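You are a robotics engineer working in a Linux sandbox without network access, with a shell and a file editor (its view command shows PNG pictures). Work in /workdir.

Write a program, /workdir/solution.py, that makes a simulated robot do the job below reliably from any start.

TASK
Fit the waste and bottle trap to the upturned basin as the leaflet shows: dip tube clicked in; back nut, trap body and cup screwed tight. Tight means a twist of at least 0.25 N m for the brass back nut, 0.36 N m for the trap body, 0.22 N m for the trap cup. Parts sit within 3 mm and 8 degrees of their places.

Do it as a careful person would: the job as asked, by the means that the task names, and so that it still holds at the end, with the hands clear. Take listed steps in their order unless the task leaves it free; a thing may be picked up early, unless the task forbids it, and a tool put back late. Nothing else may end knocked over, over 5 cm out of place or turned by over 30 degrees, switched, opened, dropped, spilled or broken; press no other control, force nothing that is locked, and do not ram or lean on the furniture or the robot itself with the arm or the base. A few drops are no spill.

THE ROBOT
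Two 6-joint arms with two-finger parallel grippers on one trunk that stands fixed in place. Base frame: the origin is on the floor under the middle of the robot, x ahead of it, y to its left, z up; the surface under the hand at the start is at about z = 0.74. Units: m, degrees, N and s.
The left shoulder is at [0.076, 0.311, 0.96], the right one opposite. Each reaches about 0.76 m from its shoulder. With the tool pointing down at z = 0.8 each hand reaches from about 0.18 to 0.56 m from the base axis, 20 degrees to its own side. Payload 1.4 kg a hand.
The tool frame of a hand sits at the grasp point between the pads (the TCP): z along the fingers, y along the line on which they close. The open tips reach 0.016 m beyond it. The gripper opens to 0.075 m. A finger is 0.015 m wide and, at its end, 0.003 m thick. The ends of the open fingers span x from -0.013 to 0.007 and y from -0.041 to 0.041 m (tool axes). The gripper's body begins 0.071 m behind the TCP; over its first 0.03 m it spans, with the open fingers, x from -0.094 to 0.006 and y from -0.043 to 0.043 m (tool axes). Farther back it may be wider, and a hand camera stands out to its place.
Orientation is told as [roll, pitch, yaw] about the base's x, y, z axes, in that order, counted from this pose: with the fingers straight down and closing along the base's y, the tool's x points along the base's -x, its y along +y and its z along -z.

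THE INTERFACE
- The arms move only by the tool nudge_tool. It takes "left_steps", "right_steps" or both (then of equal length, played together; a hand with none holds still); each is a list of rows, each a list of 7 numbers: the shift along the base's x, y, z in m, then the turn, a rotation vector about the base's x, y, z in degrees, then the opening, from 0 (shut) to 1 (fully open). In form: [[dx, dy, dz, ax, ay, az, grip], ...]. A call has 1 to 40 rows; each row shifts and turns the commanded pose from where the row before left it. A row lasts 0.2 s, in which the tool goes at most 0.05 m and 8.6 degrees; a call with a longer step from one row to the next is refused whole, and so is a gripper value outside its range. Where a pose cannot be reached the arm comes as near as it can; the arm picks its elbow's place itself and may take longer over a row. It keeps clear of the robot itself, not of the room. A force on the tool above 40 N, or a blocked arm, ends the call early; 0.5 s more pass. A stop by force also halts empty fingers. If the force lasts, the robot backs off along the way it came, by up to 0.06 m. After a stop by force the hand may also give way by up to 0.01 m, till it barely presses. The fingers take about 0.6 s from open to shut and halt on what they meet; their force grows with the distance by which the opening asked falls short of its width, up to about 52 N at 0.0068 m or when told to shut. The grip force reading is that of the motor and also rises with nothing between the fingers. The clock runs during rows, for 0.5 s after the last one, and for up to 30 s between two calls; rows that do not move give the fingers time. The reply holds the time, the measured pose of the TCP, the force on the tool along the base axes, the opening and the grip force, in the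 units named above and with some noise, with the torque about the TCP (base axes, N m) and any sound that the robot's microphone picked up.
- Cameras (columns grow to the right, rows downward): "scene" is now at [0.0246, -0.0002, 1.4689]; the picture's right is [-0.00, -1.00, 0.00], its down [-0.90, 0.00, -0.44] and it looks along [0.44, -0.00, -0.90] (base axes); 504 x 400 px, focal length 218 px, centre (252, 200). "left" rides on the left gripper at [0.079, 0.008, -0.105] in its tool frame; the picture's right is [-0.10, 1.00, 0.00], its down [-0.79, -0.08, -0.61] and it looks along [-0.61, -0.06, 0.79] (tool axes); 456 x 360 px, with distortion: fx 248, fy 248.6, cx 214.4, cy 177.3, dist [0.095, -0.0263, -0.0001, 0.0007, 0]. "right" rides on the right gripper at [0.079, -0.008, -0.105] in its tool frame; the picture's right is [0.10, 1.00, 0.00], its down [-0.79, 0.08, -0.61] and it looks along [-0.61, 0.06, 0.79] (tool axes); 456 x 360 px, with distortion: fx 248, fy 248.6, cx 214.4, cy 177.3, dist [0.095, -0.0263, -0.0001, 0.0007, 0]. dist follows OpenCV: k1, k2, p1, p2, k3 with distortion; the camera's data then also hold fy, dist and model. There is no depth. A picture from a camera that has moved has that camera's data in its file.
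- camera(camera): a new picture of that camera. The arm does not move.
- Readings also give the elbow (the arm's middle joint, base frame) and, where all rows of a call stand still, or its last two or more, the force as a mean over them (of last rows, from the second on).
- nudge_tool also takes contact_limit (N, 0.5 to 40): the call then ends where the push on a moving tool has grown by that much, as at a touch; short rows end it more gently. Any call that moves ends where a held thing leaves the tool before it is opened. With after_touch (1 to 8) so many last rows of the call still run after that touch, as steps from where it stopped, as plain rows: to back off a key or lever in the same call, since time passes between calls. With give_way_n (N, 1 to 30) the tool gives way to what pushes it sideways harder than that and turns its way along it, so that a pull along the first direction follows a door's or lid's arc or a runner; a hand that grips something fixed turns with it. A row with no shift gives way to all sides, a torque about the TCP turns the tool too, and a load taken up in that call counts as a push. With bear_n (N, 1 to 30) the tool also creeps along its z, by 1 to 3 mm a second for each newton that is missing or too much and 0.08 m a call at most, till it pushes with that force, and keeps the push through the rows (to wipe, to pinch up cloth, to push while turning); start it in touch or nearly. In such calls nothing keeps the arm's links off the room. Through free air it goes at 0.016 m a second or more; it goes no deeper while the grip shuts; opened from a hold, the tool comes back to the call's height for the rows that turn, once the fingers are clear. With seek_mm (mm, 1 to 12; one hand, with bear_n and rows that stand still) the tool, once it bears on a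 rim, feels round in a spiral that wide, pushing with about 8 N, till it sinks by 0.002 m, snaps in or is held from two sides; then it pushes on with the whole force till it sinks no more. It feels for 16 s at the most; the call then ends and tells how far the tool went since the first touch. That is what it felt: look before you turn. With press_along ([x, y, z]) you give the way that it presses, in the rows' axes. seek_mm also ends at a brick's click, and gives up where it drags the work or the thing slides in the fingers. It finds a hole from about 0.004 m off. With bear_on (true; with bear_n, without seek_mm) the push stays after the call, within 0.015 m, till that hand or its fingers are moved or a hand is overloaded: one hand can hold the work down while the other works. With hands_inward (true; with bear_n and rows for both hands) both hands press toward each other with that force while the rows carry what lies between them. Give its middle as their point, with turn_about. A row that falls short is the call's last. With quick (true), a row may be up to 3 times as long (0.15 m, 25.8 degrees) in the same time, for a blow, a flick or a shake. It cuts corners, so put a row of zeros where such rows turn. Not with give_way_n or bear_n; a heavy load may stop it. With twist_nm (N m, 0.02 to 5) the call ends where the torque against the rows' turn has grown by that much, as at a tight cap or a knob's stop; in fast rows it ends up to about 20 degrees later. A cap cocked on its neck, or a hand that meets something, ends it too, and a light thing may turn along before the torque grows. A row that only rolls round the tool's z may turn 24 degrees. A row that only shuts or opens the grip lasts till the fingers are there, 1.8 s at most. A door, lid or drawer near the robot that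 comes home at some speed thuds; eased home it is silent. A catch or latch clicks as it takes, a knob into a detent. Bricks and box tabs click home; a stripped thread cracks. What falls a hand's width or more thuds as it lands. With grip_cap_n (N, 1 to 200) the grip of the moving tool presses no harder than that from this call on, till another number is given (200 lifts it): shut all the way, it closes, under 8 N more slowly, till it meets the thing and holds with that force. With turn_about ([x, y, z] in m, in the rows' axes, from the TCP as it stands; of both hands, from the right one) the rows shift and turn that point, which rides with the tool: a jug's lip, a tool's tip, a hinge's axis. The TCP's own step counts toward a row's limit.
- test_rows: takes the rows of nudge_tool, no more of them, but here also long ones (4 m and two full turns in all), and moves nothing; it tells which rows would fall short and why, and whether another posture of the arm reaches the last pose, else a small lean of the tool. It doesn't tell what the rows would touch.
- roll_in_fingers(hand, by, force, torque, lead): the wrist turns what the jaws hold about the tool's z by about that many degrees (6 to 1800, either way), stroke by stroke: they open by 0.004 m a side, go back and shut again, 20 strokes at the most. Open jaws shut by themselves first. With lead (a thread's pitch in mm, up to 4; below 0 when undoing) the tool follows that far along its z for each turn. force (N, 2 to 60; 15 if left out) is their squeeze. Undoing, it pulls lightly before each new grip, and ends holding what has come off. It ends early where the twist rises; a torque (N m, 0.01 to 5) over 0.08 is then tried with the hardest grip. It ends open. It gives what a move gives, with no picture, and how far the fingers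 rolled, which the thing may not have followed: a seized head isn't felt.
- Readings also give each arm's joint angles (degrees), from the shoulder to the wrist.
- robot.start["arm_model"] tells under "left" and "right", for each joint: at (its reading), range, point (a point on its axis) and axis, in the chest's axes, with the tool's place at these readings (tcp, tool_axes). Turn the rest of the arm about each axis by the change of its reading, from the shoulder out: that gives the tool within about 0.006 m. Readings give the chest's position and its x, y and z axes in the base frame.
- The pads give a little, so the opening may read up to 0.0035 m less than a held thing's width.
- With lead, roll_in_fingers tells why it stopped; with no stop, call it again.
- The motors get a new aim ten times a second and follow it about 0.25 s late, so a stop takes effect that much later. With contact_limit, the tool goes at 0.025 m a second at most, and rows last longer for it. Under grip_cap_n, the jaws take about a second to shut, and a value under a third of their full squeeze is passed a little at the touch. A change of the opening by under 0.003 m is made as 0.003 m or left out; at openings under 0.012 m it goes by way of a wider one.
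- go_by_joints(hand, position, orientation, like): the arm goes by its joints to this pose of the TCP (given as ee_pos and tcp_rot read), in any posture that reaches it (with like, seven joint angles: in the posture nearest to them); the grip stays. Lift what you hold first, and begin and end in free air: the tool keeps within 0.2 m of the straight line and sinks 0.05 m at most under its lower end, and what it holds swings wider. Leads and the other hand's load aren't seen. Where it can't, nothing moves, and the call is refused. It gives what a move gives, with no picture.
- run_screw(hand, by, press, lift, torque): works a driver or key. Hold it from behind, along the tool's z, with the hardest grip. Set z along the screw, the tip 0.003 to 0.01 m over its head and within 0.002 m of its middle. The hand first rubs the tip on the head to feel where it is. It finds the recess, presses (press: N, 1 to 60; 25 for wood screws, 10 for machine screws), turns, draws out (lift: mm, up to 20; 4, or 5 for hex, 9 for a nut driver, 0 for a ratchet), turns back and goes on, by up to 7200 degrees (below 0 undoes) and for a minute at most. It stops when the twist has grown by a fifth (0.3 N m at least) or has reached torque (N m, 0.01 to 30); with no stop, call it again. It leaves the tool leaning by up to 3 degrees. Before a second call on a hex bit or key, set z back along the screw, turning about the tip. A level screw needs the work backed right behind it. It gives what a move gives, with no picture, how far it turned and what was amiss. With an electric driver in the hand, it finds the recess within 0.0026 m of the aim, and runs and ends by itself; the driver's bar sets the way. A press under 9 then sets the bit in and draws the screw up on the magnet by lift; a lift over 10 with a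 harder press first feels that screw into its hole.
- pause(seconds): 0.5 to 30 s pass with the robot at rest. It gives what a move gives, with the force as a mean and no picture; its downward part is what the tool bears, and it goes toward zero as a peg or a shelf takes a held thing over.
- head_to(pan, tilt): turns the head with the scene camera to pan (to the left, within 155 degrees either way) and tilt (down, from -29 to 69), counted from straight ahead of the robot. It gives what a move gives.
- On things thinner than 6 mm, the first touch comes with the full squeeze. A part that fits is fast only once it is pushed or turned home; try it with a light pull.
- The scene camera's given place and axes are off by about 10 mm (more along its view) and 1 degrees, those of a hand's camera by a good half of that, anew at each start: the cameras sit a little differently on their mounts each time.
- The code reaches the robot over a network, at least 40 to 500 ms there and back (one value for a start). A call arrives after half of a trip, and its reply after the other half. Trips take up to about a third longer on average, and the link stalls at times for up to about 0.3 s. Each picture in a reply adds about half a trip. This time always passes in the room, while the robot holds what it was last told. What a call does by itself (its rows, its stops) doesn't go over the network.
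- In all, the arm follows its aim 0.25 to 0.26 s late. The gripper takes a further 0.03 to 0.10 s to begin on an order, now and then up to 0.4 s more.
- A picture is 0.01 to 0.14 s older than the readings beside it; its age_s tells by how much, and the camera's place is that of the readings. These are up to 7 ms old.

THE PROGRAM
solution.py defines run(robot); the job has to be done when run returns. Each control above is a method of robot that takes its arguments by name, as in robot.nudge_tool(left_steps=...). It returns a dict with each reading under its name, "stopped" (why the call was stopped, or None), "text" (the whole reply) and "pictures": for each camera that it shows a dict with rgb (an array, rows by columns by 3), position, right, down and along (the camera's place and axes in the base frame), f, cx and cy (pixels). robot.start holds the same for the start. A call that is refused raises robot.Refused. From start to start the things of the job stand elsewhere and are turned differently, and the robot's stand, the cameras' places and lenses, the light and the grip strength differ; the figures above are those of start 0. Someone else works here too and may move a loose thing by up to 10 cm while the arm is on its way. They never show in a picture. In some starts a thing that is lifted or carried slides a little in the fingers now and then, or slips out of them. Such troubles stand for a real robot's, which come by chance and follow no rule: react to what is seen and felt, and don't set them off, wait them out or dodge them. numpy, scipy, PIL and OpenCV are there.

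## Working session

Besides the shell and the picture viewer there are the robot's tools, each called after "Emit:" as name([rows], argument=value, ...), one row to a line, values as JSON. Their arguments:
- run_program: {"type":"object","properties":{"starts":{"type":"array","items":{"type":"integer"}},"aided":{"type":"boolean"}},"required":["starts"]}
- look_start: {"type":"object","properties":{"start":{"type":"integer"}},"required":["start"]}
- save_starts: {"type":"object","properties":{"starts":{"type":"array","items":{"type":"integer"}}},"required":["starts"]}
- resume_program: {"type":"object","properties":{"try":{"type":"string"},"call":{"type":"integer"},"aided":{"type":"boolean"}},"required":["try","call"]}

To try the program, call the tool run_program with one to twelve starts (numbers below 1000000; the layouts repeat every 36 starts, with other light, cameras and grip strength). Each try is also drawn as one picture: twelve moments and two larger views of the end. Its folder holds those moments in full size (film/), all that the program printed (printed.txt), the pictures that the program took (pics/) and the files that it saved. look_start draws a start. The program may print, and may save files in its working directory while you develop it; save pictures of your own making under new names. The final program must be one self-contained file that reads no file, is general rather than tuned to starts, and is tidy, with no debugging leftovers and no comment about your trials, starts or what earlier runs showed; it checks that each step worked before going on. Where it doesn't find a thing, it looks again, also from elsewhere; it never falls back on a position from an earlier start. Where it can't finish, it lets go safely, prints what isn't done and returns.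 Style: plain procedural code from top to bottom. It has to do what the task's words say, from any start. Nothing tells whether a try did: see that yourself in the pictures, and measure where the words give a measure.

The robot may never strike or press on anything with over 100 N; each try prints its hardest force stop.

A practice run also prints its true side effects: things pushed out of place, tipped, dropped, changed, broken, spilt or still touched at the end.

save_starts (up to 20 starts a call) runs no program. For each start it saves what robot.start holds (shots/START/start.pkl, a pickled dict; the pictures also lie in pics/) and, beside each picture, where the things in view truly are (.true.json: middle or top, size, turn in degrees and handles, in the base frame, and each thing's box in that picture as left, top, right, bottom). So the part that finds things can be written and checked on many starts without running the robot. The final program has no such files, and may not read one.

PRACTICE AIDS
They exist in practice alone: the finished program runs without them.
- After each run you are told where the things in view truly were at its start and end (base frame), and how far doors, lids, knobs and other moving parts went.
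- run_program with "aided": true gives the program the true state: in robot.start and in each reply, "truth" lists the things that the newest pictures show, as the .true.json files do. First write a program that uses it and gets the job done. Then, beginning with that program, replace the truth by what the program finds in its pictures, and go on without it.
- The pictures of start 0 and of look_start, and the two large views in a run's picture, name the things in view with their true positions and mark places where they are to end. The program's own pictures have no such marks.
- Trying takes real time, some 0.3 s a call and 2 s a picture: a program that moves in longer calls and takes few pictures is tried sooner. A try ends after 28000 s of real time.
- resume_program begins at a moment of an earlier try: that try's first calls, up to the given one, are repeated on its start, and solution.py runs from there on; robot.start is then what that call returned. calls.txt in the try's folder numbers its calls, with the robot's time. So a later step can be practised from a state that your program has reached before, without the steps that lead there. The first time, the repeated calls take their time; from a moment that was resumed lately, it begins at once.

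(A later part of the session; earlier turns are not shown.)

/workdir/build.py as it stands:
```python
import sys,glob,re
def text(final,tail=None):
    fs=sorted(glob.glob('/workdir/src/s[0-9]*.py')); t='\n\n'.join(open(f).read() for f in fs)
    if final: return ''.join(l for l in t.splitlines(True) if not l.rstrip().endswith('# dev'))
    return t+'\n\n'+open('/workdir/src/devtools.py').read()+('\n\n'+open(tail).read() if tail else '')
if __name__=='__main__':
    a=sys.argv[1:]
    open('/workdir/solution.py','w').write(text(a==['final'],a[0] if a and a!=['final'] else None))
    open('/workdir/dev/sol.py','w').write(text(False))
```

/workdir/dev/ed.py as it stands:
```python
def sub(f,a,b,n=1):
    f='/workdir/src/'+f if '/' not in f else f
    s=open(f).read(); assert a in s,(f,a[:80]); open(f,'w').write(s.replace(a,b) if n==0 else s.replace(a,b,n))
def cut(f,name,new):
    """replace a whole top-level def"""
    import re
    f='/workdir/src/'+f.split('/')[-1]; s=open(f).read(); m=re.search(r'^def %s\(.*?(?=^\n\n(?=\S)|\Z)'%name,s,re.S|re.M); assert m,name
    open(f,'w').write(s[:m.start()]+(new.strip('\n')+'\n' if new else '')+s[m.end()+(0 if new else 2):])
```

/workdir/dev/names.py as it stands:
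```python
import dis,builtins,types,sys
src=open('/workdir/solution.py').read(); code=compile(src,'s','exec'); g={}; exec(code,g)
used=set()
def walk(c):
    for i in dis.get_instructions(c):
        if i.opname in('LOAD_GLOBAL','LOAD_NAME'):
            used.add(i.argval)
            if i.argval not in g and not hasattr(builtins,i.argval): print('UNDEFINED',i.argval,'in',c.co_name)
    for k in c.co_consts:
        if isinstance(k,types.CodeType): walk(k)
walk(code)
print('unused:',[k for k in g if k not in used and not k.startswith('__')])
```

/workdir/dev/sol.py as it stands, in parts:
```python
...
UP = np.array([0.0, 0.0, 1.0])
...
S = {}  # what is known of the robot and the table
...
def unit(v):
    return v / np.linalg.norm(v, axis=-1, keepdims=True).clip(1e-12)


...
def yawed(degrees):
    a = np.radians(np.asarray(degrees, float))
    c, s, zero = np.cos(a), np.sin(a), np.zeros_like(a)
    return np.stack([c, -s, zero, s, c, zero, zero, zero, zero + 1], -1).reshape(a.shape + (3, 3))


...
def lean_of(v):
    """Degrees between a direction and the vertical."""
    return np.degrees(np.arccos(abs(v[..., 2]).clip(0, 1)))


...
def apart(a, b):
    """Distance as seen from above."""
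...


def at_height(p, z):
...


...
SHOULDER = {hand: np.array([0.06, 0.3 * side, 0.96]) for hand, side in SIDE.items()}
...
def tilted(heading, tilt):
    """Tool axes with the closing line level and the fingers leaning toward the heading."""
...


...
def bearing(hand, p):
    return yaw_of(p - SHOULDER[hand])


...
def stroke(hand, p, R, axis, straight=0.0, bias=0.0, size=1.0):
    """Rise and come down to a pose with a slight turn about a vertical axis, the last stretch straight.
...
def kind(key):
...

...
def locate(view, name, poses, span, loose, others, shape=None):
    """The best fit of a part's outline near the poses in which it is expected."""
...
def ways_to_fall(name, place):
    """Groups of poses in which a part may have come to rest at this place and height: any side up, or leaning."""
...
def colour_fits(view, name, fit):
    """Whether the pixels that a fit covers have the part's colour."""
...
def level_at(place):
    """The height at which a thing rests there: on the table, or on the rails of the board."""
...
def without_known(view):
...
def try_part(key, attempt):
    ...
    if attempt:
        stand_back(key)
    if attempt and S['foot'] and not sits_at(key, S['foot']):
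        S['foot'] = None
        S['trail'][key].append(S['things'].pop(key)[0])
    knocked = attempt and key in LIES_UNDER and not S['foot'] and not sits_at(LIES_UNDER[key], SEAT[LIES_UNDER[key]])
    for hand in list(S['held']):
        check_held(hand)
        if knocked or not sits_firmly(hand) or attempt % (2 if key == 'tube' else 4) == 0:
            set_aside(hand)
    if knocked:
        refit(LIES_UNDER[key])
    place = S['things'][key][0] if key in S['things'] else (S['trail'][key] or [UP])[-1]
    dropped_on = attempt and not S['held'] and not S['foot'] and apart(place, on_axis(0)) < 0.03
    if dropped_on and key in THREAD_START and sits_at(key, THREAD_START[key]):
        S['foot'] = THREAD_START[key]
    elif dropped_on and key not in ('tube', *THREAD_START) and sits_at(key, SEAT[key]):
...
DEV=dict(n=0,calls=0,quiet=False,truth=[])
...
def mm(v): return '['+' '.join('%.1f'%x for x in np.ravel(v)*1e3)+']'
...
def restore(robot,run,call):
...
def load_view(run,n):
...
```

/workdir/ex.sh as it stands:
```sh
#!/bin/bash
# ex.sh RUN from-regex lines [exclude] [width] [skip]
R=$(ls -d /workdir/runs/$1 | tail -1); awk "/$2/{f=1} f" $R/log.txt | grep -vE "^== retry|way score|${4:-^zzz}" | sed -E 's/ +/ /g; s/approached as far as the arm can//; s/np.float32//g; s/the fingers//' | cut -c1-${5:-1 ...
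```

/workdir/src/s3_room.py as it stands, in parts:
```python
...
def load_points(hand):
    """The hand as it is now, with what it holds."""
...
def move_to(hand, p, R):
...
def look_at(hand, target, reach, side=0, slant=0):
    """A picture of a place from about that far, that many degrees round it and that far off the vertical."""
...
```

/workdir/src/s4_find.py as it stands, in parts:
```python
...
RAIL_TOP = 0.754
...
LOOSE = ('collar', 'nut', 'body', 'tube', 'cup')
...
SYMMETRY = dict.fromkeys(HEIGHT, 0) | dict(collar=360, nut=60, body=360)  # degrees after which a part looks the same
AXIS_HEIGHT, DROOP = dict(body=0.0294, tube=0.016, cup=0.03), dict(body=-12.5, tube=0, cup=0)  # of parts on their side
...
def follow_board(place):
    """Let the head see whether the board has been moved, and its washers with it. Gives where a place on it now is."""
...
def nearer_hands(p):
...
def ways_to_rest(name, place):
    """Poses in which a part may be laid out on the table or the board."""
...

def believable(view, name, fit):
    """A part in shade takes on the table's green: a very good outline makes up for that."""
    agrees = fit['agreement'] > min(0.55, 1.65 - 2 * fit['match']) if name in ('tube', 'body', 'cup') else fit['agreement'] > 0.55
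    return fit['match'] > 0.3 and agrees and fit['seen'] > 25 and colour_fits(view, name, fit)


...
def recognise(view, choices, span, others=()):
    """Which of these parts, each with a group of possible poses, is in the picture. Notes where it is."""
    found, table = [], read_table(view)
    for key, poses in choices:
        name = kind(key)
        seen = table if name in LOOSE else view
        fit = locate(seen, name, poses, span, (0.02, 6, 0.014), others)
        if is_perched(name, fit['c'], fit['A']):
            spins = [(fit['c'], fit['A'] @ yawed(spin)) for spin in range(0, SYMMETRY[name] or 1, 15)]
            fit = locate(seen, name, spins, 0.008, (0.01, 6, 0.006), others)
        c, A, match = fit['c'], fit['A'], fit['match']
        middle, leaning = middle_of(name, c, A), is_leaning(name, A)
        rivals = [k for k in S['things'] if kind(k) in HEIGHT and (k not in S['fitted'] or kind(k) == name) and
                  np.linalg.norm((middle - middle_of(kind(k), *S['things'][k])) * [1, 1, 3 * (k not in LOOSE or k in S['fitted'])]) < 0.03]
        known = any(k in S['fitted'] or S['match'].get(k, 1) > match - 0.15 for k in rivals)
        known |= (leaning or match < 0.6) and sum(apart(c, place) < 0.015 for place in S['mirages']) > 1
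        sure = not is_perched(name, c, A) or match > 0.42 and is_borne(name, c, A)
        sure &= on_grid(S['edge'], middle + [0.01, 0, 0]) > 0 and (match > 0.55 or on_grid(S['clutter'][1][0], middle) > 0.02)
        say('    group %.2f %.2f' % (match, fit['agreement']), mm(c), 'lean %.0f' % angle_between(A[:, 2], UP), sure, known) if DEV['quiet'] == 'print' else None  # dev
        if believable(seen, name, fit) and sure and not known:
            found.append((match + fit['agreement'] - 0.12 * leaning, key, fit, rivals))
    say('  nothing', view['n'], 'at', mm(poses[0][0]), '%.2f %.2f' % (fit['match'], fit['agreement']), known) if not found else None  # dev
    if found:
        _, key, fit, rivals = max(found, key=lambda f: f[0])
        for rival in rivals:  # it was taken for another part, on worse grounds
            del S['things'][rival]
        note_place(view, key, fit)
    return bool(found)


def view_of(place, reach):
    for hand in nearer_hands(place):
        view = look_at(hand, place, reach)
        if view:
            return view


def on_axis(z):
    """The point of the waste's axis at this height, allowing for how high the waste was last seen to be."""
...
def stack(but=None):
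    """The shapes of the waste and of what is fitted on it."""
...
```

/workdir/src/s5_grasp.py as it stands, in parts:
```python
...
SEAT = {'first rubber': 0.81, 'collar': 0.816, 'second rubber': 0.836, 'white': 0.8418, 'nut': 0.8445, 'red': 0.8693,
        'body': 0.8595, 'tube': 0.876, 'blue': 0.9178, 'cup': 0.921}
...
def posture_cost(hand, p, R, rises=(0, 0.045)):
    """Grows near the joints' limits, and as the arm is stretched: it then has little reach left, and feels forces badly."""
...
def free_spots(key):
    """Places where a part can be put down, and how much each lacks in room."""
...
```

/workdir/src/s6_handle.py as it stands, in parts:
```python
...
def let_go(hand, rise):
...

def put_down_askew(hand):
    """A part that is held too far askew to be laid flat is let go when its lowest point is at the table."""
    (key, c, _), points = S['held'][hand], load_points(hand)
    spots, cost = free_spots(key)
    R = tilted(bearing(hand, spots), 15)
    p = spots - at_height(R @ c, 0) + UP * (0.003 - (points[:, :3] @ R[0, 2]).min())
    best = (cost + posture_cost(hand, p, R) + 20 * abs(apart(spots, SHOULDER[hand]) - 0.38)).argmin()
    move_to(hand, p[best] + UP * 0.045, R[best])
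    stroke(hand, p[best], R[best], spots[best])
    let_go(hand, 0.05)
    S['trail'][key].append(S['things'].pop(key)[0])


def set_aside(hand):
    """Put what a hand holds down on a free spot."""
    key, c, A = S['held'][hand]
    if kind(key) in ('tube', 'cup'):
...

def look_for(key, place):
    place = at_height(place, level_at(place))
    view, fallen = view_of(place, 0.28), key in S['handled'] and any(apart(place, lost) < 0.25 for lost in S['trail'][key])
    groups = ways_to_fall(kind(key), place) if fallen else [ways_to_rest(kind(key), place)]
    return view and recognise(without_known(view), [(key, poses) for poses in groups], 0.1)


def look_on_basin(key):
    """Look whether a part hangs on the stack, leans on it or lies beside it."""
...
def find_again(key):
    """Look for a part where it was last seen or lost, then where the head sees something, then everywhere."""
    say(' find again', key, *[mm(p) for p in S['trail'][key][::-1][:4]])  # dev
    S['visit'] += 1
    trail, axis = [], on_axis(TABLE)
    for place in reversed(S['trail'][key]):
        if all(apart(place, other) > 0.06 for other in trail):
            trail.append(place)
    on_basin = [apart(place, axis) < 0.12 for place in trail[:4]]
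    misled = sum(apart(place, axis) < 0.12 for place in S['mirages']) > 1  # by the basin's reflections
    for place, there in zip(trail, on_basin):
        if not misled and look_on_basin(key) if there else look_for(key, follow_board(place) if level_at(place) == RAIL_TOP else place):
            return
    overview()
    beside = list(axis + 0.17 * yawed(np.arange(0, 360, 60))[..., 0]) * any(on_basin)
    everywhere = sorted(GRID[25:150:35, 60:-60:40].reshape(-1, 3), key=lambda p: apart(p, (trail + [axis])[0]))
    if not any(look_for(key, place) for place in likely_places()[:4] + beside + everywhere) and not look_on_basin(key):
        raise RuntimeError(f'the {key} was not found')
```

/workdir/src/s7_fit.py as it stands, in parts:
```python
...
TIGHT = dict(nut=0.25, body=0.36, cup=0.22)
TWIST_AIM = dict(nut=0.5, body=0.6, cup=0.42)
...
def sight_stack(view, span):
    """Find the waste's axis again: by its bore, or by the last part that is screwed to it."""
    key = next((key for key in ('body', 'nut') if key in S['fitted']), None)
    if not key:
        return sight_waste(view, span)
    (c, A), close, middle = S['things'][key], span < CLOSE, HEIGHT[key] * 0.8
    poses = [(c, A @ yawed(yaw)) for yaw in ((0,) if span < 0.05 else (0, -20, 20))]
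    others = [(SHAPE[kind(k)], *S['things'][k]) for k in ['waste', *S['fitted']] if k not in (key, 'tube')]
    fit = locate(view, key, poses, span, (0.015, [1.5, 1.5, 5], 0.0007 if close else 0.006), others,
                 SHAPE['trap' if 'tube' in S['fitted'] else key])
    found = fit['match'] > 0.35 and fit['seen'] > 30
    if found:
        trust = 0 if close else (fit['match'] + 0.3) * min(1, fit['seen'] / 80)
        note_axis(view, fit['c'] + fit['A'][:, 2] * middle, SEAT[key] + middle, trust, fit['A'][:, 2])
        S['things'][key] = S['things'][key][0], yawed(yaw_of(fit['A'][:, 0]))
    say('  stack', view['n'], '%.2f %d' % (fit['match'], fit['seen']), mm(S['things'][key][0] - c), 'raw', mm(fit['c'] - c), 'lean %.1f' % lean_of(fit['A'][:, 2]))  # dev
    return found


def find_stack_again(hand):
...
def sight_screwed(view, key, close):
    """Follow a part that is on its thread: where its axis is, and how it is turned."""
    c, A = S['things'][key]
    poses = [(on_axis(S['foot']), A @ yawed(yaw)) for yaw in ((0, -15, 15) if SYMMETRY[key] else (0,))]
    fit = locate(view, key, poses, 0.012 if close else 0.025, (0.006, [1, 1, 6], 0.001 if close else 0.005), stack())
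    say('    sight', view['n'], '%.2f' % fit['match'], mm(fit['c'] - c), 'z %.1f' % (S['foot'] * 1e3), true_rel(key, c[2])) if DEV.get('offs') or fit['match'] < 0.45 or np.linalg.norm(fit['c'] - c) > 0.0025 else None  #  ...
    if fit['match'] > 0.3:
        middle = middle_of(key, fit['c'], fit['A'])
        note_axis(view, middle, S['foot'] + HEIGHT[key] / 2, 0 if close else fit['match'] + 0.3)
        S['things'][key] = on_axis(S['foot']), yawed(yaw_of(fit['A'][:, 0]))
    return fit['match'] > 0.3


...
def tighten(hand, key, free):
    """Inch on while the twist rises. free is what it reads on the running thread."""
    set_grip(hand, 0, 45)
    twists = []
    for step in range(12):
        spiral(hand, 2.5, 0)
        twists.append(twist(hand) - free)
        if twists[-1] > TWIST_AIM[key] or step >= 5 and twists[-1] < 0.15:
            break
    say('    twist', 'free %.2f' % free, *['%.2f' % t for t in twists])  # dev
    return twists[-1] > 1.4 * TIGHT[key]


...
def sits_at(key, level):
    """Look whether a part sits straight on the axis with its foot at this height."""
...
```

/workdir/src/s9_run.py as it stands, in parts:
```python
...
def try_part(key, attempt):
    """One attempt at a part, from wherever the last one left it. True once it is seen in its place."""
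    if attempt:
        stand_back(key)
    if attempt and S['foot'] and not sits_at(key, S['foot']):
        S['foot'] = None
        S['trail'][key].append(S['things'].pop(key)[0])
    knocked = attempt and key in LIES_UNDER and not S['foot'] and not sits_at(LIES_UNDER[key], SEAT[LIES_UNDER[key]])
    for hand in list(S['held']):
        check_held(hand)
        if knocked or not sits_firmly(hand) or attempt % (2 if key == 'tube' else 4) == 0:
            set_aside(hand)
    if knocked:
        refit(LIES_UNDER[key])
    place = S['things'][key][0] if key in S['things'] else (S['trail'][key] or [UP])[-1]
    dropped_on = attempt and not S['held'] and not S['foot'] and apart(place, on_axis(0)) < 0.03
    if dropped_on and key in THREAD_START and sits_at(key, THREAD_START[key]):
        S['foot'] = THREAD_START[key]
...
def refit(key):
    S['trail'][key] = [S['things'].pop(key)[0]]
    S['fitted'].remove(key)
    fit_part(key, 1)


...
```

```bash
cd /workdir/dev; cat > m1.py <<'EOF'
from sol import *
import sys,time,glob,sol
def run1(R,key,ns,true=None):
    call=max(int(f.split('_')[-1][:-4]) for f in glob.glob('/workdir/runs/%s*/state_*.pkl'%R))
    for n in ns:
        restore(None,R,call); DEV['quiet']=True
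        v=load_view(R,n); S.update(mirages=[],sightings=[],visit=0,touched=0,surveyed=True); S['things'].pop(key,None)
        name=kind(key)
        p,Rr=v['p'],v['R']; g=Rr@unit(np.array([-0.37,0,0.93])); place=v['eye']+g*(0.74-v['eye'][2])/g[2]
        w=without_known(v)
        for lab,pl,span in [('auto',place,0.1)]+([('true',np.array(true),0.02)] if true else []):
          for gi,g in enumerate(ways_to_fall(name,at_height(pl,level_at(pl)))):
            if gi<2: continue
            fit=locate(w,name,g,span,(0.02,6,0.014),())
            fit=locate(w,name,[(fit['c'],fit['A'])],0.008,(0.01,6,0.006),())
            ok=colour_fits(w,name,fit)
            print(R[-3:],n,lab,'m %.2f cos %.2f'%(fit['match'],abs(fit['A'][:,2]@unit(fit['c']-v['eye']))),mm(fit['c']),'lean %.0f'%lean_of(fit['A'][:,2]),np.round(fit.get('dbg2',(0,0)),2),ok)
run1('102_start293','first rubber',[31,33,37,41,43,44],(0.365,0.178,0.74))
run1('102_start314','red',[113,126,132,136,141])
EOF
timeout 280 python3 m1.py
```

```text
293 31 auto m 0.63 cos 0.02 [436.8 243.0 775.4] lean 81 [ 0.06 -0.2 ] True
293 31 true m 0.54 cos 0.17 [359.5 182.8 767.7] lean 73 [ 0.03 -0.7 ] True
293 33 auto m 0.34 cos 0.03 [483.4 182.3 750.6] lean 77 [-0.01 -0.18] True
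293 33 true m 0.46 cos 0.03 [382.2 193.7 779.4] lean 75 [ 0.01 -0.63] True
293 37 auto m 0.62 cos 0.02 [448.9 242.5 774.3] lean 81 [-0.14 -0.19] True
293 37 true m 0.56 cos 0.17 [360.6 184.1 770.2] lean 73 [ 0.03 -0.71] True
293 41 auto m 0.63 cos 0.02 [447.0 242.5 773.4] lean 82 [-0.15 -0.19] True
293 41 true m 0.58 cos 0.17 [360.6 184.4 769.7] lean 73 [ 0.03 -0.74] True
293 43 auto m 0.39 cos 0.02 [355.3 178.7 759.4] lean 84 [ 0.03 -0.57] True
293 43 true m 0.27 cos 0.23 [358.7 183.7 766.4] lean 72 [ 0.01 -0.53] True
293 44 auto m 0.34 cos 0.03 [389.7 364.4 785.2] lean 84 [0.02 0.02] False
293 44 true m 0.64 cos 0.03 [352.0 182.3 781.4] lean 81 [ 0.01 -0.62] True
314 113 auto m 0.62 cos 0.01 [270.4 -65.5 767.1] lean 87 [0.05 0.42] True
314 126 auto m 0.61 cos 0.01 [697.4 -411.5 774.8] lean 79 [0.   0.02] True
314 132 auto m 0.62 cos 0.01 [428.9 -606.4 757.9] lean 74 [-0.01 -0.13] True
314 136 auto m 0.41 cos 0.00 [266.5 47.4 777.6] lean 83 [0.08 0.2 ] True
314 141 auto m 0.44 cos 0.00 [316.1 32.2 786.9] lean 73 [0.04 0.1 ] True
```

```bash
cd /workdir; for f in runs/09[0-9]*/log.txt runs/10*/log.txt; do awk -v f=$(echo $f | cut -d/ -f2) '/ screwing /{k=$2} /twist free/{ if (NF>=11) print f, k, $0}' $f; done | sed 's/  */ /g' | cut -c1-130; sed -n '/^def twist(/,/^def /p;/^def close_on(/,/^def /p;/^def set_grip(/,/^def /p;/^def lean_of(/,/^def /p;/^def load_points(/,/^def /p' src/*.py
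```

```text
091_start128 body twist free 0.14 0.23 0.33 0.45 0.48 0.52 0.54 0.60 0.63
098_start268 body twist free 0.14 0.23 0.38 0.48 0.43 0.46 0.48 0.54 0.52 0.45 0.52 0.53 0.54
102_start307 body twist free 0.15 0.26 0.38 0.32 0.40 0.49 0.53 0.53 0.40 0.43 0.41 0.52 -0.17
def lean_of(v):
    """Degrees between a direction and the vertical."""
    return np.degrees(np.arccos(abs(v[..., 2]).clip(0, 1)))


def angle_between(u, v):
def twist(hand):
    """Torque that resists a clockwise turn about the vertical through the tool."""
    return S['reply'][hand + '_wrist_torque'][2]


# ---------------------------------------------------------------- moving

SAG = np.radians([0, -0.21, -0.17, 0, 0, 0])
FRICTION = np.radians([0.42, -0.08, 0.99, 0.86, 0.81, 0.69])
FRICTION_PER_METRE = np.radians([0, 3.66, 0, 0, 0, 0])
STIFFNESS = np.array([80, 80, 80, 10, 10, 10])  # N m per radian
LEAST_MOVE = np.radians([1.0, -1.2, 1.5, -1.5, 1.5, 1.5])


def anchor(hand):
def set_grip(hand, opening, force=200, rows=4):
    S['grip'][hand] = float(np.clip(opening / OPEN, 0, 1))
    send(hand, [], rest=rows, grip_cap_n=force)
    return width(hand)


def squeeze(hand, opening, force):
def load_points(hand):
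    """The hand as it is now, with what it holds."""
    points = hand_points(width(hand))
    if hand in S['held']:
        key, c, A = S['held'][hand]
        points = np.vstack([points, part_points(kind(key), c, A)])
    return points


def in_room(points, p, R):
def close_on(hand, key, across, least=0.0):
    """Shut the fingers on a part, and note how it is held."""
    name, (p, R) = kind(key), pose(hand)
    opening = max(squeeze_for(name), least) if name in SQUEEZED else 0
    if name == 'blue':  # only a slow grip stops exactly, and the fingers must still pass the tube
        set_grip(hand, opening + 0.009)
        set_grip(hand, opening, 4, 7)
    reached = squeeze(hand, opening, FORCE[name]) if opening else set_grip(hand, 0, FORCE[name], 6)
    if min(abs(reached - across), abs(reached - (opening or across))) > 0.0045:
        say('  bad width', width(hand))  # dev
        if name == 'nut' and is_overturned(name, S['things'][key][1]) and abs(reached - ACROSS[name]) < 0.002:
            S['things'][key] = overturned(name, *S['things'][key])  # these were its flats, so its flange is down after all
        set_grip(hand, opening_for(across))
        return False
    c, A = S['things'].pop(key)
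    S['trail'][key] = [c, c]
    if name in SQUEEZED:
        A = A @ yawed(yaw_of(A.T @ R[:, 1]) - 90)
    S['held'][hand], S['across'] = (key, (c - p) @ R, R.T @ A), across
    return True


def let_go(hand, rise):
```

```bash
cd /workdir; cat > /tmp/e1.py <<'EOF'
import sys; sys.path.insert(0,'dev')
from ed import *
sub('s4_find.py','''    return fit['match'] > 0.3 and agrees and fit['seen'] > 25 and colour_fits(view, name, fit)
''','''    clear = fit['match'] > 0.3 and fit['seen'] > 25 and not is_edge_on(view, name, fit['c'], fit['A'], 0.08)
    return clear and agrees and colour_fits(view, name, fit)
''')
sub('s4_find.py','''def believable(view, name, fit):''','''def is_edge_on(view, name, c, A, sine):
    """Whether a thin ring shows as a mere line, which the edge of the table or of a rail would fit as well."""
    return name not in LOOSE and abs(A[:, 2] @ unit(c - view['eye'])) < sine


def believable(view, name, fit):''')
sub('s4_find.py','''        fit = locate(seen, name, poses, span, (0.02, 6, 0.014), others)
''','''        poses = [(c, A) for c, A in poses if not is_edge_on(view, name, c, A, 0.2)] or poses
        fit = locate(seen, name, poses, span, (0.02, 6, 0.014), others)
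''')
cut('s6_handle.py','look_for','''def look_for(key, place, last_seen=False):
    """Look for a part round a place. Where it was lost, look from two sides: it may stand on edge."""
    place = at_height(place, level_at(place))
    fallen = key in S['handled'] and any(apart(place, lost) < 0.25 for lost in S['trail'][key])
    choices = [(key, poses) for poses in (ways_to_fall(kind(key), place) if fallen else [ways_to_rest(kind(key), place)])]
    for angles in [(), (55, 35)][:1 + (fallen and last_seen)]:
        view = view_of(place, 0.28, *angles)
        if view and recognise(without_known(view), choices, 0.1):
            return True
    return False
''')
sub('s6_handle.py','''        if not misled and look_on_basin(key) if there else look_for(key, follow_board(place) if level_at(place) == RAIL_TOP else place):
            return
''','''        if there and not misled and look_on_basin(key):
            return
        if not there and look_for(key, follow_board(place) if level_at(place) == RAIL_TOP else place, place is trail[0]):
            return
''')
sub('s4_find.py','''def view_of(place, reach):
    for hand in nearer_hands(place):
        view = look_at(hand, place, reach)''','''def view_of(place, reach, *angles):
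    for hand in nearer_hands(place):
        view = look_at(hand, place, reach, *angles)''')
cut('s6_handle.py','put_down_askew','''def put_down_askew(hand):
    """A part that is held too far askew to be laid flat is turned as flat as may be, and let go at the table."""
    (key, c, A), points, options = S['held'][hand], load_points(hand)[:, :3], []
    spots, spot_cost = free_spots(key)
    for tilt in (-15, 0, 15, 30, 45):
        R = tilted(bearing(hand, spots), tilt)
        p = spots - at_height(R @ c, 0) + UP * (0.003 - (points @ R[0, 2]).min())
        cost = spot_cost + posture_cost(hand, p, R) + 20 * abs(apart(spots, SHOULDER[hand]) - 0.38)
        cost += lean_of(R[0] @ A[:, 2]) / 5 if kind(key) not in DROOP else abs(tilt - 15)
        options.append([v[cost.argmin()] for v in (cost, p, R, spots)])
    _, p, R, spot = min(options, key=lambda option: option[0])
    move_to(hand, p + UP * 0.045, R)
    stroke(hand, p, R, spot)
    let_go(hand, 0.05)
    S['trail'][key].append(S['things'].pop(key)[0])
''')
sub('s7_fit.py','''        if twists[-1] > TWIST_AIM[key] or step >= 5 and twists[-1] < 0.15:
''','''        if twists[-1] > TWIST_AIM[key] or step >= 5 and not 0.15 < twists[-1] <= 1.4 * TIGHT[key]:
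''')
sub('s7_fit.py','''    poses = [(on_axis(S['foot']), A @ yawed(yaw)) for yaw in ((0, -15, 15) if SYMMETRY[key] else (0,))]
    fit = locate(view, key, poses, 0.012 if close else 0.025, (0.006, [1, 1, 6], 0.001 if close else 0.005), stack())
''','''    for spread in (15, 75) if key == 'body' else (15 * (key == 'nut'),):  # the fingers may have slipped round on it
        poses = [(on_axis(S['foot']), A @ yawed(yaw)) for yaw in range(-spread, spread + 1, 15)]
        fit = locate(view, key, poses, 0.012 if close else 0.025, (0.006, [1, 1, 6], 0.001 if close else 0.005), stack())
        if fit['match'] > 0.45:
            break
''')
sub('s7_fit.py','''    found = fit['match'] > 0.35 and fit['seen'] > 30
''','''    found = fit['match'] > 0.35 and fit['seen'] > 30 and abs(fit['c'][2] - c[2]) < 0.028
''')
sub('s9_run.py','''    if attempt and S['foot'] and not sits_at(key, S['foot']):
        S['foot'] = None
        S['trail'][key].append(S['things'].pop(key)[0])
''','''    if attempt and S['foot'] and not sits_at(key, S['foot']):
        find_stack_again(min(S['out']))
        if not sits_at(key, S['foot']):
            S['foot'] = None
            S['trail'][key].append(S['things'].pop(key)[0])
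''')
sub('s9_run.py','''    S['trail'][key] = [S['things'].pop(key)[0]]
    S['fitted'].remove(key)
''','''    S['trail'][key] = [on_axis(SEAT[key])]
    S['things'].pop(key, None)
    S['fitted'] = [other for other in S['fitted'] if other != key]
''')
EOF
python3 /tmp/e1.py; sed -n '/^def look_at(/,/^def /p;/^def park(/,/^def /p' src/s3_room.py;  sed -n '/^def posture_cost(/,/^def /p;/^def free_spots(/,/^def /p' src/s5_grasp.py; grep -h "^  stack" runs/09*/log.txt runs/10*/log.txt | awk '{gsub(/[\[\]]/,""); if ($3>0.35 && ($11>20 || $11<-20)) print}' | head; SPY=False MOST=14 ./mk.sh >/dev/null; cd dev; timeout 250 python3 e7.py 102_start293 first_rubber 31 33 37 43 44 2>&1 | grep -v group; timeout 100 python3 e7.py 102_start314 red 113 126 132 136 141 | grep -v group
```

```text
def park(hand):
    follow(hand, way_to(hand, FOLDED + np.radians([65 * SIDE[hand], 0, 0, 0, 0, 0])))
    S['out'].discard(hand)


def look_at(hand, target, reach, side=0, slant=0):
def look_at(hand, target, reach, side=0, slant=0):
    """A picture of a place from about that far, that many degrees round it and that far off the vertical."""
    gaze = unit(np.array([-0.25, 0.45, 0.93] if hand in S['held'] else [-0.37, 0, 0.93]))
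    turns, tilts, reaches = combine(np.arange(-90, 91, 15), np.arange(-30, 56, 5), [reach, reach + 0.04])
    R = tilted(bearing(hand, target) + turns, tilts)
    eye = target - reaches[:, None] * (R @ gaze)
    p = eye - R @ S['mount'][hand][0]
    free, gaps = ease(hand, p, R), np.minimum(*room(hand, solve(hand, p, R), load_points(hand)))
    sight = target + (eye - target)[:, None] * np.linspace(0.2, 0.8, 7)[:, None]
    hidden = distance(SHAPE['basin'], *S['things']['basin'], sight).min(1) < 0.02
    cost = (abs(lean_of(R @ gaze) - slant) + 0.3 * abs(turns - side) + 200 * (reaches - reach) + 30 * hidden
            + 3 * (8 - free).clip(0) + 2000 * (0.035 - gaps).clip(0))
    cost[(free < 2) | (gaps < 0.01)] = np.inf
    if np.isinf(cost.min()):
        return None
    move_to(hand, p[cost.argmin()], R[cost.argmin()])
    return look(hand)
def posture_cost(hand, p, R, rises=(0, 0.045)):
    """Grows near the joints' limits, and as the arm is stretched: it then has little reach left, and feels forces badly."""
    free = np.min([ease(hand, p + UP * rise, R) for rise in rises], 0)
    elbow = np.degrees(np.min([solve(hand, p + UP * rise, R)[..., 2] for rise in rises], 0))
    return np.where(free > 1, 0.5 * (10 - free).clip(0) + 2 * (4 - free).clip(0) + ((55 - elbow).clip(0) / 6) ** 2, np.inf)


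def room_cost(hand, key, p, R, across):
def free_spots(key):
    """Places where a part can be put down, and how much each lacks in room."""
    X = GRID[::5, ::5].reshape(-1, 3)
    c, A = S['board']
    gap = np.min([gap_to_things(X + UP * 0.005, [key]), on_grid(S['edge'], X) + 0.015,
                  np.linalg.norm((abs((X - c) @ A)[:, :2] - BOARD).clip(0), axis=1)], 0)
    wanted = 0.095 if kind(key) in ('body', 'collar', 'tube') else 0.075
    return X[gap > wanted - 0.035], 250 * (wanted - gap[gap > wanted - 0.035]).clip(0)


def spread(spots, cost, count):
  stack 124 0.45 193 79.8 -63.5 0.7 raw 36.7 -15.8 53.2 lean 6.5
  nothing 31 at [357.2 180.1 767.9] 0.17 1.00 False
  nothing 33 at [469.9 172.2 767.9] 0.23 1.00 False
FOUND 37 0.55 1.00 135 [360.6 184.1 770.3] lean 73 {off -2 3 2 y-114/-21}
  nothing 43 at [441.8 239.2 767.9] 0.27 1.00 False
  nothing 44 at [371.4 321.9 767.9] 0.57 1.00 False
  nothing 113 at [293.5 20.9 758.8] 0.24 1.00 False
  nothing 126 at [671.8 -417.6 758.8] 0.58 1.00 False
  nothing 132 at [454.3 -522.3 758.8] 0.29 1.00 False
  nothing 136 at [251.9 -62.9 758.8] 0.52 1.00 False
  nothing 141 at [259.1 73.8 758.8] 0.59 1.00 False
```

```bash
cd /workdir; ./ex.sh 102_start292 '^== tube' 70 'nothing|viewpoint' 100; sed -n '/^def click_tube(/,/^def /p;/^def is_fast(/,/^def /p' src/s7_fit.py
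```

```text
== tube call 865 t2262 17:56 cpu 81
 plan tube left cost 17/0 tilt 40 hd 24 -> [420.0 20.0] up
 seen 150 tube 0.71 0.99 raw z 758.9 lean 89.4 [398.7 -133.8 758.9] {off -7 -2 0 y60/148}
 seen 151 tube 0.67 0.98 raw z 756.2 lean 89.2 [399.1 -132.4 756.2] {off -7 -1 0 y60/148}
 held 152 0.68 [-0.9 0.5 0.2] tip 2.1 w 30.8 
 held 153 0.75 [0.4 0.0 -0.6] tip 0.9 w 30.8 
 plan tube right cost 14/0 tilt 53 hd 4
 NOT seen 154 tube 0.77 -0.01 None {off -5 -10 0 y-133/45}
 find again tube [420.5 19.4 740.0] [418.5 19.6 780.0] [399.3 -132.4 756.0]
 seen 155 tube 0.87 0.95 raw z 740.9 lean 0.8 [423.2 25.5 740.1] {off -3 -3 0 y-133/0}
 plan tube right cost 14/0 tilt 53 hd -1
 NOT seen 156 tube 0.73 0.09 None {off -3 -3 0 y-133/40}
 find again tube [423.2 25.5 740.1] [420.5 19.4 740.0] [418.5 19.6 780.0] [399.3 -132.4 756.0]
 seen 157 tube 0.88 0.95 raw z 739.8 lean 0.7 [422.7 25.6 740.0] {off -3 -3 -0 y-133/0}
 plan tube right cost 14/0 tilt 53 hd -2
 NOT seen 158 tube 0.69 0.10 None {off -3 -3 -0 y-133/40}
 find again tube [422.7 25.6 740.0] [423.2 25.5 740.1] [420.5 19.4 740.0] [418.5 19.6 780.0]
 seen 159 tube 0.89 0.95 raw z 740.0 lean 0.6 [422.4 25.5 740.0] {off -4 -3 -0 y-133/0}
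 plan tube right cost 14/0 tilt 53 hd -2
 NOT seen 160 tube 0.71 0.11 None {off -4 -3 -0 y-133/40}
 find again tube [422.4 25.5 740.0] [422.7 25.6 740.0] [423.2 25.5 740.1] [420.5 19.4 740.0]
 seen 161 tube 0.88 0.95 raw z 739.9 lean 0.4 [422.6 25.1 740.0] {off -3 -4 -0 y-133/0}
 plan tube right cost 14/0 tilt 53 hd -2
 NOT seen 162 tube 0.73 0.06 None {off -3 -4 -0 y-133/40}
 find again tube [422.6 25.1 740.0] [422.4 25.5 740.0] [422.7 25.6 740.0] [423.2 25.5 740.1]
 seen 163 tube 0.83 0.95 raw z 740.7 lean 0.4 [422.2 24.7 740.1] {off -4 -4 0 y-133/0}
 plan tube right cost 14/0 tilt 53 hd -2
 NOT seen 164 tube 0.72 0.07 None {off -4 -4 0 y-133/40}
 TROUBLE the tube does not stay where it is seen
 find again tube [422.2 24.7 740.1] [422.6 25.1 740.0] [422.4 25.5 740.0] [422.7 25.6 740.0]
 seen 165 tube 0.86 0.95 raw z 740.6 lean 0.3 [422.4 24.7 740.1] {off -4 -4 0 y-133/0}
 plan tube right cost 14/0 tilt 53 hd -2
 NOT seen 166 tube 0.74 0.08 None {off -4 -4 0 y-133/40}
 find again tube [422.4 24.7 740.1] [422.2 24.7 740.1] [422.6 25.1 740.0] [422.4 25.5 740.0]
 seen 167 tube 0.87 0.94 raw z 740.5 lean 0.2 [422.4 24.7 740.1] {off -4 -4 0 y-133/0}
 plan tube right cost 14/0 tilt 53 hd -2
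 NOT seen 168 tube 0.77 0.05 None {off -4 -4 0 y-133/40}
 find again tube [422.4 24.7 740.1] [422.4 24.7 740.1] [422.2 24.7 740.1] [422.6 25.1 740.0]
 seen 169 tube 0.87 0.95 raw z 739.8 lean 0.4 [422.9 24.5 740.0] {off -3 -5 -0 y-133/0}
 plan tube right cost 14/0 tilt 53 hd -2
 NOT seen 170 tube 0.73 0.07 None {off -3 -5 -0 y-133/40}
 find again tube [422.9 24.5 740.0] [422.4 24.7 740.1] [422.4 24.7 740.1] [422.2 24.7 740.1]
 seen 171 tube 0.85 0.95 raw z 740.5 lean 0.4 [422.2 24.5 740.1] {off -4 -5 0 y-133/0}
 plan tube right cost 14/0 tilt 53 hd -2
 NOT seen 172 tube 0.70 0.06 None {off -4 -5 0 y-133/40}
 find again tube [422.2 24.5 740.1] [422.9 24.5 740.0] [422.4 24.7 740.1] [422.4 24.7 740.1]
 seen 173 tube 0.86 0.97 raw z 740.1 lean 0.4 [422.3 24.3 740.0] {off -4 -5 0 y-133/0}
 plan tube right cost 14/0 tilt 53 hd -2
 NOT seen 174 tube 0.77 0.07 None {off -4 -5 0 y-133/40}
 find again tube [422.3 24.3 740.0] [422.2 24.5 740.1] [422.9 24.5 740.0] [422.4 24.7 740.1]
 seen 175 tube 0.86 0.97 raw z 739.7 lean 0.3 [422.8 24.7 740.0] {off -3 -4 -0 y-133/0}
 plan tube right cost 14/0 tilt 53 hd -2
 NOT seen 176 tube 0.74 0.03 None {off -3 -4 -0 y-133/40}
 TROUBLE the tube does not stay where it is seen
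 find again tube [422.8 24.7 740.0] [422.3 24.3 740.0] [422.2 24.5 740.1] [422.9 24.5 740.0]
 seen 177 tube 0.85 0.94 raw z 739.9 lean 0.4 [422.3 24.6 740.0] {off -4 -4 -0 y-133/0}
 plan tube right cost 14/0 tilt 53 hd -2
 NOT seen 178 tube 0.73 0.04 None {off -4 -4 -0 y-133/40}
 find again tube [422.3 24.6 740.0] [422.8 24.7 740.0] [422.3 24.3 740.0] [422.2 24.5 740.1]
 seen 179 tube 0.86 0.96 raw z 740.1 lean 0.2 [422.9 24.4 740.0] {off -3 -5 0 y-133/0}
 plan tube right cost 14/0 tilt 53 hd -2
 NOT seen 180 tube 0.72 0.12 None {off -3 -5 0 y-133/40}
 find again tube [422.9 24.4 740.0] [422.3 24.6 740.0] [422.8 24.7 740.0] [422.3 24.3 740.0]
 seen 181 tube 0.89 0.96 raw z 740.4 lean 0.3 [422.7 24.1 740.1] {off -3 -5 0 y-133/0}
 plan tube right cost 14/0 tilt 53 hd -2
 NOT seen 182 tube 0.74 0.10 None {off -3 -5 0 y-133/40}
 find again tube [422.7 24.1 740.1] [422.9 24.4 740.0] [422.3 24.6 740.0] [422.8 24.7 740.0]
 seen 183 tube 0.86 0.93 raw z 739.7 lean 0.3 [422.2 24.4 740.0] {off -4 -5 -0 y-133/0}
 plan tube right cost 14/0 tilt 53 hd -2
 NOT seen 184 tube 0.73 0.04 None {off -4 -5 -0 y-133/40}
def click_tube(hand):
    line_up(hand, aim(hand), TOP['tube'] + 0.005)
    lower(hand, TOP['tube'] - STEP['tube'])
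    if not passes_step(hand, 'tube'):
        ease_over(hand, 'tube')
    for force in (14, 20, 26, 32):
        spiral(hand, 0, 0.001, force)
        say('    push', force, S['reply'][hand + '_contact_force'], '%.1f' % (held_up_by(hand) * 1e3), mm(held_pose(hand)[0] - on_axis(SEAT['tube'])))  # dev
        if 'snap' in S['heard'] or 'click' in S['heard']:
            spiral(hand, 0, -0.002)
            return let_go(hand, 0.05)
        if held_up_by(hand) < -0.025:
            break
    spiral(hand, 0, -0.002)
    missed('the tube did not click in')


def is_fast(hand):
def is_fast(hand):
    """Whether a held part stays down under a light pull. If so, the hand is let down again."""
    key, down, pull = S['held'][hand][0], pose(hand)[0][2], 0.011 + max(0, held_up_by(hand))
    spiral(hand, 0, -pull)
    rise, tipped = pose(hand)[0][2] - down, check_held(hand)
    say('    pulled up %.1f of %.1f' % (rise * 1e3, pull * 1e3), S['reply'][hand + '_contact_force'])  # dev
    if rise > (0.006 if key == 'nut' or S['reply'][hand + '_contact_force'][2] < -11 else 0.0034) or tipped > 7:
        return False
    spiral(hand, 0, pull - 0.002)
    return True


def leave_on_thread(hand, foot):
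```

```bash
cd /workdir; python3 - <<'EOF'
import sys; sys.path.insert(0,'dev')
from ed import *
sub('s4_find.py',"min(0.55, 1.65 - 2 * fit['match'])","min(0.55, 3.3 - 5 * fit['match'])")
EOF
./ex.sh 102_start313 '^== cup' 75 'nothing|viewpoint|held' 100; for f in runs/09[0-9]*/log.txt runs/10*/log.txt; do awk '/^== cup/{f=1} f&&/drawn/{d=$0} f&&/pulled/{print d, $0}' $f; done | sed 's/  */ /g' | awk '{hu=$6; r=$11; k=(r>3.4)?"miss":"ok"; print k, int(hu+10.5)-10}' | sort | uniq -c
```

```text
== cup call 679 t1619 17:53 cpu 62
 plan cup right cost 9/0 tilt 45 hd -3
 seen 123 cup 0.75 1.00 raw z 737.0 lean 0.7 [655.0 -177.3 739.0] {off -4 -5 -1 y170/8}
 seen 124 cup 0.72 0.96 raw z 737.6 lean 0.6 [655.5 -175.6 739.0] {off -4 -4 -1 y170/8}
 stack 126 0.74 240 [0.8 1.6 1.1] raw [0.3 0.1 2.7] lean 0.2
 truly {2 2 958 t2 y-131}
 stack 127 0.62 112 [-1.4 0.8 2.1] raw [-1.3 2.3 2.1] lean 1.6
 truly {0 3 962 t4 y-129}
 stack 128 0.65 136 [0.3 -1.2 0.1] raw [0.1 -0.4 0.1] lean 0.9
 touched [0.6 -0.8 3.2] hu 3.2 from -0.4
 drawn [-0.5 -0.7 0.0] hu -2.5 deg 60
 pulled up 11.9 of 11.0 [-4.7, -10.6, -5.1]
 TROUBLE the cup did not catch its thread
 stack 130 0.71 262 [1.3 -1.4 -2.0] raw [1.3 -2.3 -1.1] lean 0.1
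 seated blue 130 True 0.66 [0.4 -2.5 1.2] lean 0.7 {0 0 920 t0 y149} 
 stack 132 0.74 215 [-0.2 0.6 -0.9] raw [-0.4 1.0 -1.1] lean 0.3
 truly {3 3 961 t2 y-129}
 stack 133 0.60 138 [-2.0 1.3 1.2] raw [-1.8 1.4 1.2] lean 0.2
 touched [1.3 2.6 8.7] hu 4.7 from -0.2
 drawn [-3.0 1.1 0.0] hu -5.2 deg 65
 pulled up 15.2 of 11.0 [-4.2, -9.7, -4.8]
 TROUBLE the cup did not catch its thread
 stack 135 0.70 261 [2.0 -1.9 -0.6] raw [2.1 -2.4 -0.0] lean 0.1
 seated blue 135 True 0.71 [0.2 -2.0 0.7] lean 0.7 {0 0 920 t0 y149} 
 stack 137 0.70 258 [1.5 -1.4 -0.6] raw [1.6 -1.5 -0.2] lean 0.3
 truly {4 -3 957 t3 y-128}
 stack 138 0.63 103 [-3.9 2.0 1.7] raw [-4.1 2.5 1.7] lean 0.6
 truly {-1 -1 961 t2 y-127}
 stack 139 0.73 124 [0.0 -0.0 0.1] raw [0.0 0.0 0.1] lean 0.0
 touched [-0.8 -1.9 9.9] hu 3.9 from 0.3
 drawn [-3.0 0.6 0.0] hu -6.3 deg 65
 pulled up 13.9 of 11.0 [-3.3, -8.9, -4.4]
 TROUBLE the cup did not catch its thread
 stack 141 0.71 259 [2.6 -1.4 -1.0] raw [2.9 -1.9 -0.5] lean 0.2
 seated blue 141 True 0.70 [-0.0 -1.4 0.4] lean 1.1 {0 0 920 t0 y149} 
 stack 143 0.74 243 [1.3 -0.6 -0.3] raw [1.6 -0.9 0.3] lean 0.1
 truly {4 -1 960 t2 y-127}
 stack 144 0.63 124 [-4.2 1.5 0.7] raw [-4.4 1.8 0.7] lean 0.4
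 truly {-1 0 962 t2 y-127}
 stack 145 0.73 130 [0.2 -0.2 0.1] raw [0.2 -0.1 0.1] lean 0.1
 touched [-2.1 0.8 9.8] hu 3.8 from -0.5
 drawn [-3.0 1.7 0.0] hu -7.3 deg 65
 pulled up 16.7 of 11.0 [-3.2, -6.0, -3.1]
 TROUBLE the cup did not catch its thread
 stack 147 0.72 257 [2.5 -1.1 -0.7] raw [2.7 -1.5 -0.4] lean 0.2
 seated blue 147 True 0.63 [-0.2 -1.3 0.1] lean 0.7 {0 0 920 t0 y149} 
 aside 3
 plan cup left cost 1/0 tilt 20 hd 3
 seen 150 cup 0.73 1.00 raw z 740.9 lean 0.4 [285.7 -63.0 740.4] {off 3 -2 0 y-119/-55}
 seen 151 cup 0.73 1.00 raw z 741.2 lean 0.6 [286.7 -61.6 740.6] {off 4 -1 1 y-119/-54}
 stack 153 0.68 226 [2.0 3.7 -0.6] raw [2.4 3.0 -0.8] lean 0.7
 truly {5 0 961 t0 y-74}
 stack 154 0.57 109 [-0.7 -0.3 -0.4] raw [-0.9 -0.5 -0.4] lean 0.3
 touched [3.5 -2.1 2.0] hu 3.9 from 0.3
 drawn [-3.0 0.2 0.0] hu -1.4 deg 65
 pulled up 1.3 of 11.0 [-11.3, 2.4, -9.2]
 screwing cup 1.8 left tilt 25 from 35 to -84
 sight 156 0.61 [-2.6 -0.1 0.3] z 929.5 {0 0 954 t0 y-152}
 !! c941 stopped in row 4 (left hand): twist
 twist free 0.11 0.32 0.40 0.53
 tight after 1029 z 921.5 free [0.07 0.1 0.15] higher 0.0
 seated cup 166 True 0.66 [0.6 -0.0 0.7] lean 0.6 {0 0 945 t0 y-107} 
== end call 951 t2296 18:00 cpu 81
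      1 miss -1
      1 miss -10
      7 miss -2
      1 miss -3
      1 miss -5
      2 miss -6
      2 miss -7
      2 miss -8
      2 miss -9
      1 miss 0
     10 ok -1
     13 ok -2
     15 ok -3
      5 ok -4
      1 ok -5
      1 ok -9
      9 ok 0
      2 ok 1
```

```bash
cd /workdir; python3 - <<'EOF'
import sys; sys.path.insert(0,'dev')
from ed import *
sub('s9_run.py',"attempt % (2 if key == 'tube' else 4) == 0","attempt % (2 if key in ('tube', 'cup') else 4) == 0")
EOF
python3 build.py final && python3 dev/names.py; cp -r src src_bak21; SPY=False MOST=12 ./mk.sh; tail -32 solution.py; cd dev; cat > m2.py <<'EOF'
from sol import *
import sol
restore(None,'102_start293',int(sorted((f.split('_')[-1][:-4] for f in __import__('glob').glob('/workdir/runs/102_start293/state_*.pkl')),key=int)[1]))
print(S['held'].keys())
for f in ('move_to','stroke','let_go'):
    setattr(sol,f,(lambda f:lambda *a,**k:print(f,[np.round(x,3) if hasattr(x,'shape') else x for x in a][:3]))(f))
for h in list(S['held']):
    S['things'][S['held'][h][0]]=(np.zeros(3),np.eye(3)); put_down_askew(h)
EOF
python3 m2.py
```

```text
unused: ['run']
    look(hand); name=kind(S['held'][hand][0]); z=held_pose(hand)[0][2]
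    say('    peek',DEV['n'],tag,true_rel(name,z),'foot %.1f w %.1f f %s'%(z*1e3,width(hand)*1e3,S['reply'][hand+'_grip_force']))
def dump(name,x):
    if not DEV['quiet']:
        with open(name+'.pkl','ab') as f: pickle.dump(x,f)
def undump(run,name):
    import glob
    out=[]
    for fn in sorted(glob.glob('/workdir/runs/%s/%s.pkl'%(run,name))):
        with open(fn,'rb') as f:
            while True:
                try: out.append(pickle.load(f))
                except EOFError: break
    return out
def where(e):
    import traceback
    return repr(e)+' '+' '.join(f'{f.name}:{f.lineno}' for f in traceback.extract_tb(e.__traceback__)[1:])
def dev_stop(): raise InterruptedError('too many troubles')


def run(robot):
    import traceback
    try:
        if '': restore(robot,'',0)
        else: begin(robot); survey()
        DEV.update(spy=False,offs=False,attempt=0,most=12)
        for key in SEAT:
            if key not in S['fitted']: checkpoint(key); fit_part(key)
        checkpoint('end')
        for hand in sorted(S['out']): park(hand)
    except Exception as e:
        say('EXC',repr(e),*[f'{f.name}:{f.lineno}' for f in traceback.extract_tb(e.__traceback__)[1:]])
dict_keys(['left'])
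move_to ['left', array([0.365, 0.178, 0.807]), array([[-0.897,  0.371, -0.24 ],
       [ 0.359,  0.928,  0.096],
       [ 0.259,  0.   , -0.966]])]
stroke ['left', array([0.365, 0.178, 0.762]), array([[-0.897,  0.371, -0.24 ],
       [ 0.359,  0.928,  0.096],
       [ 0.259,  0.   , -0.966]])]
let_go ['left', 0.05]
```

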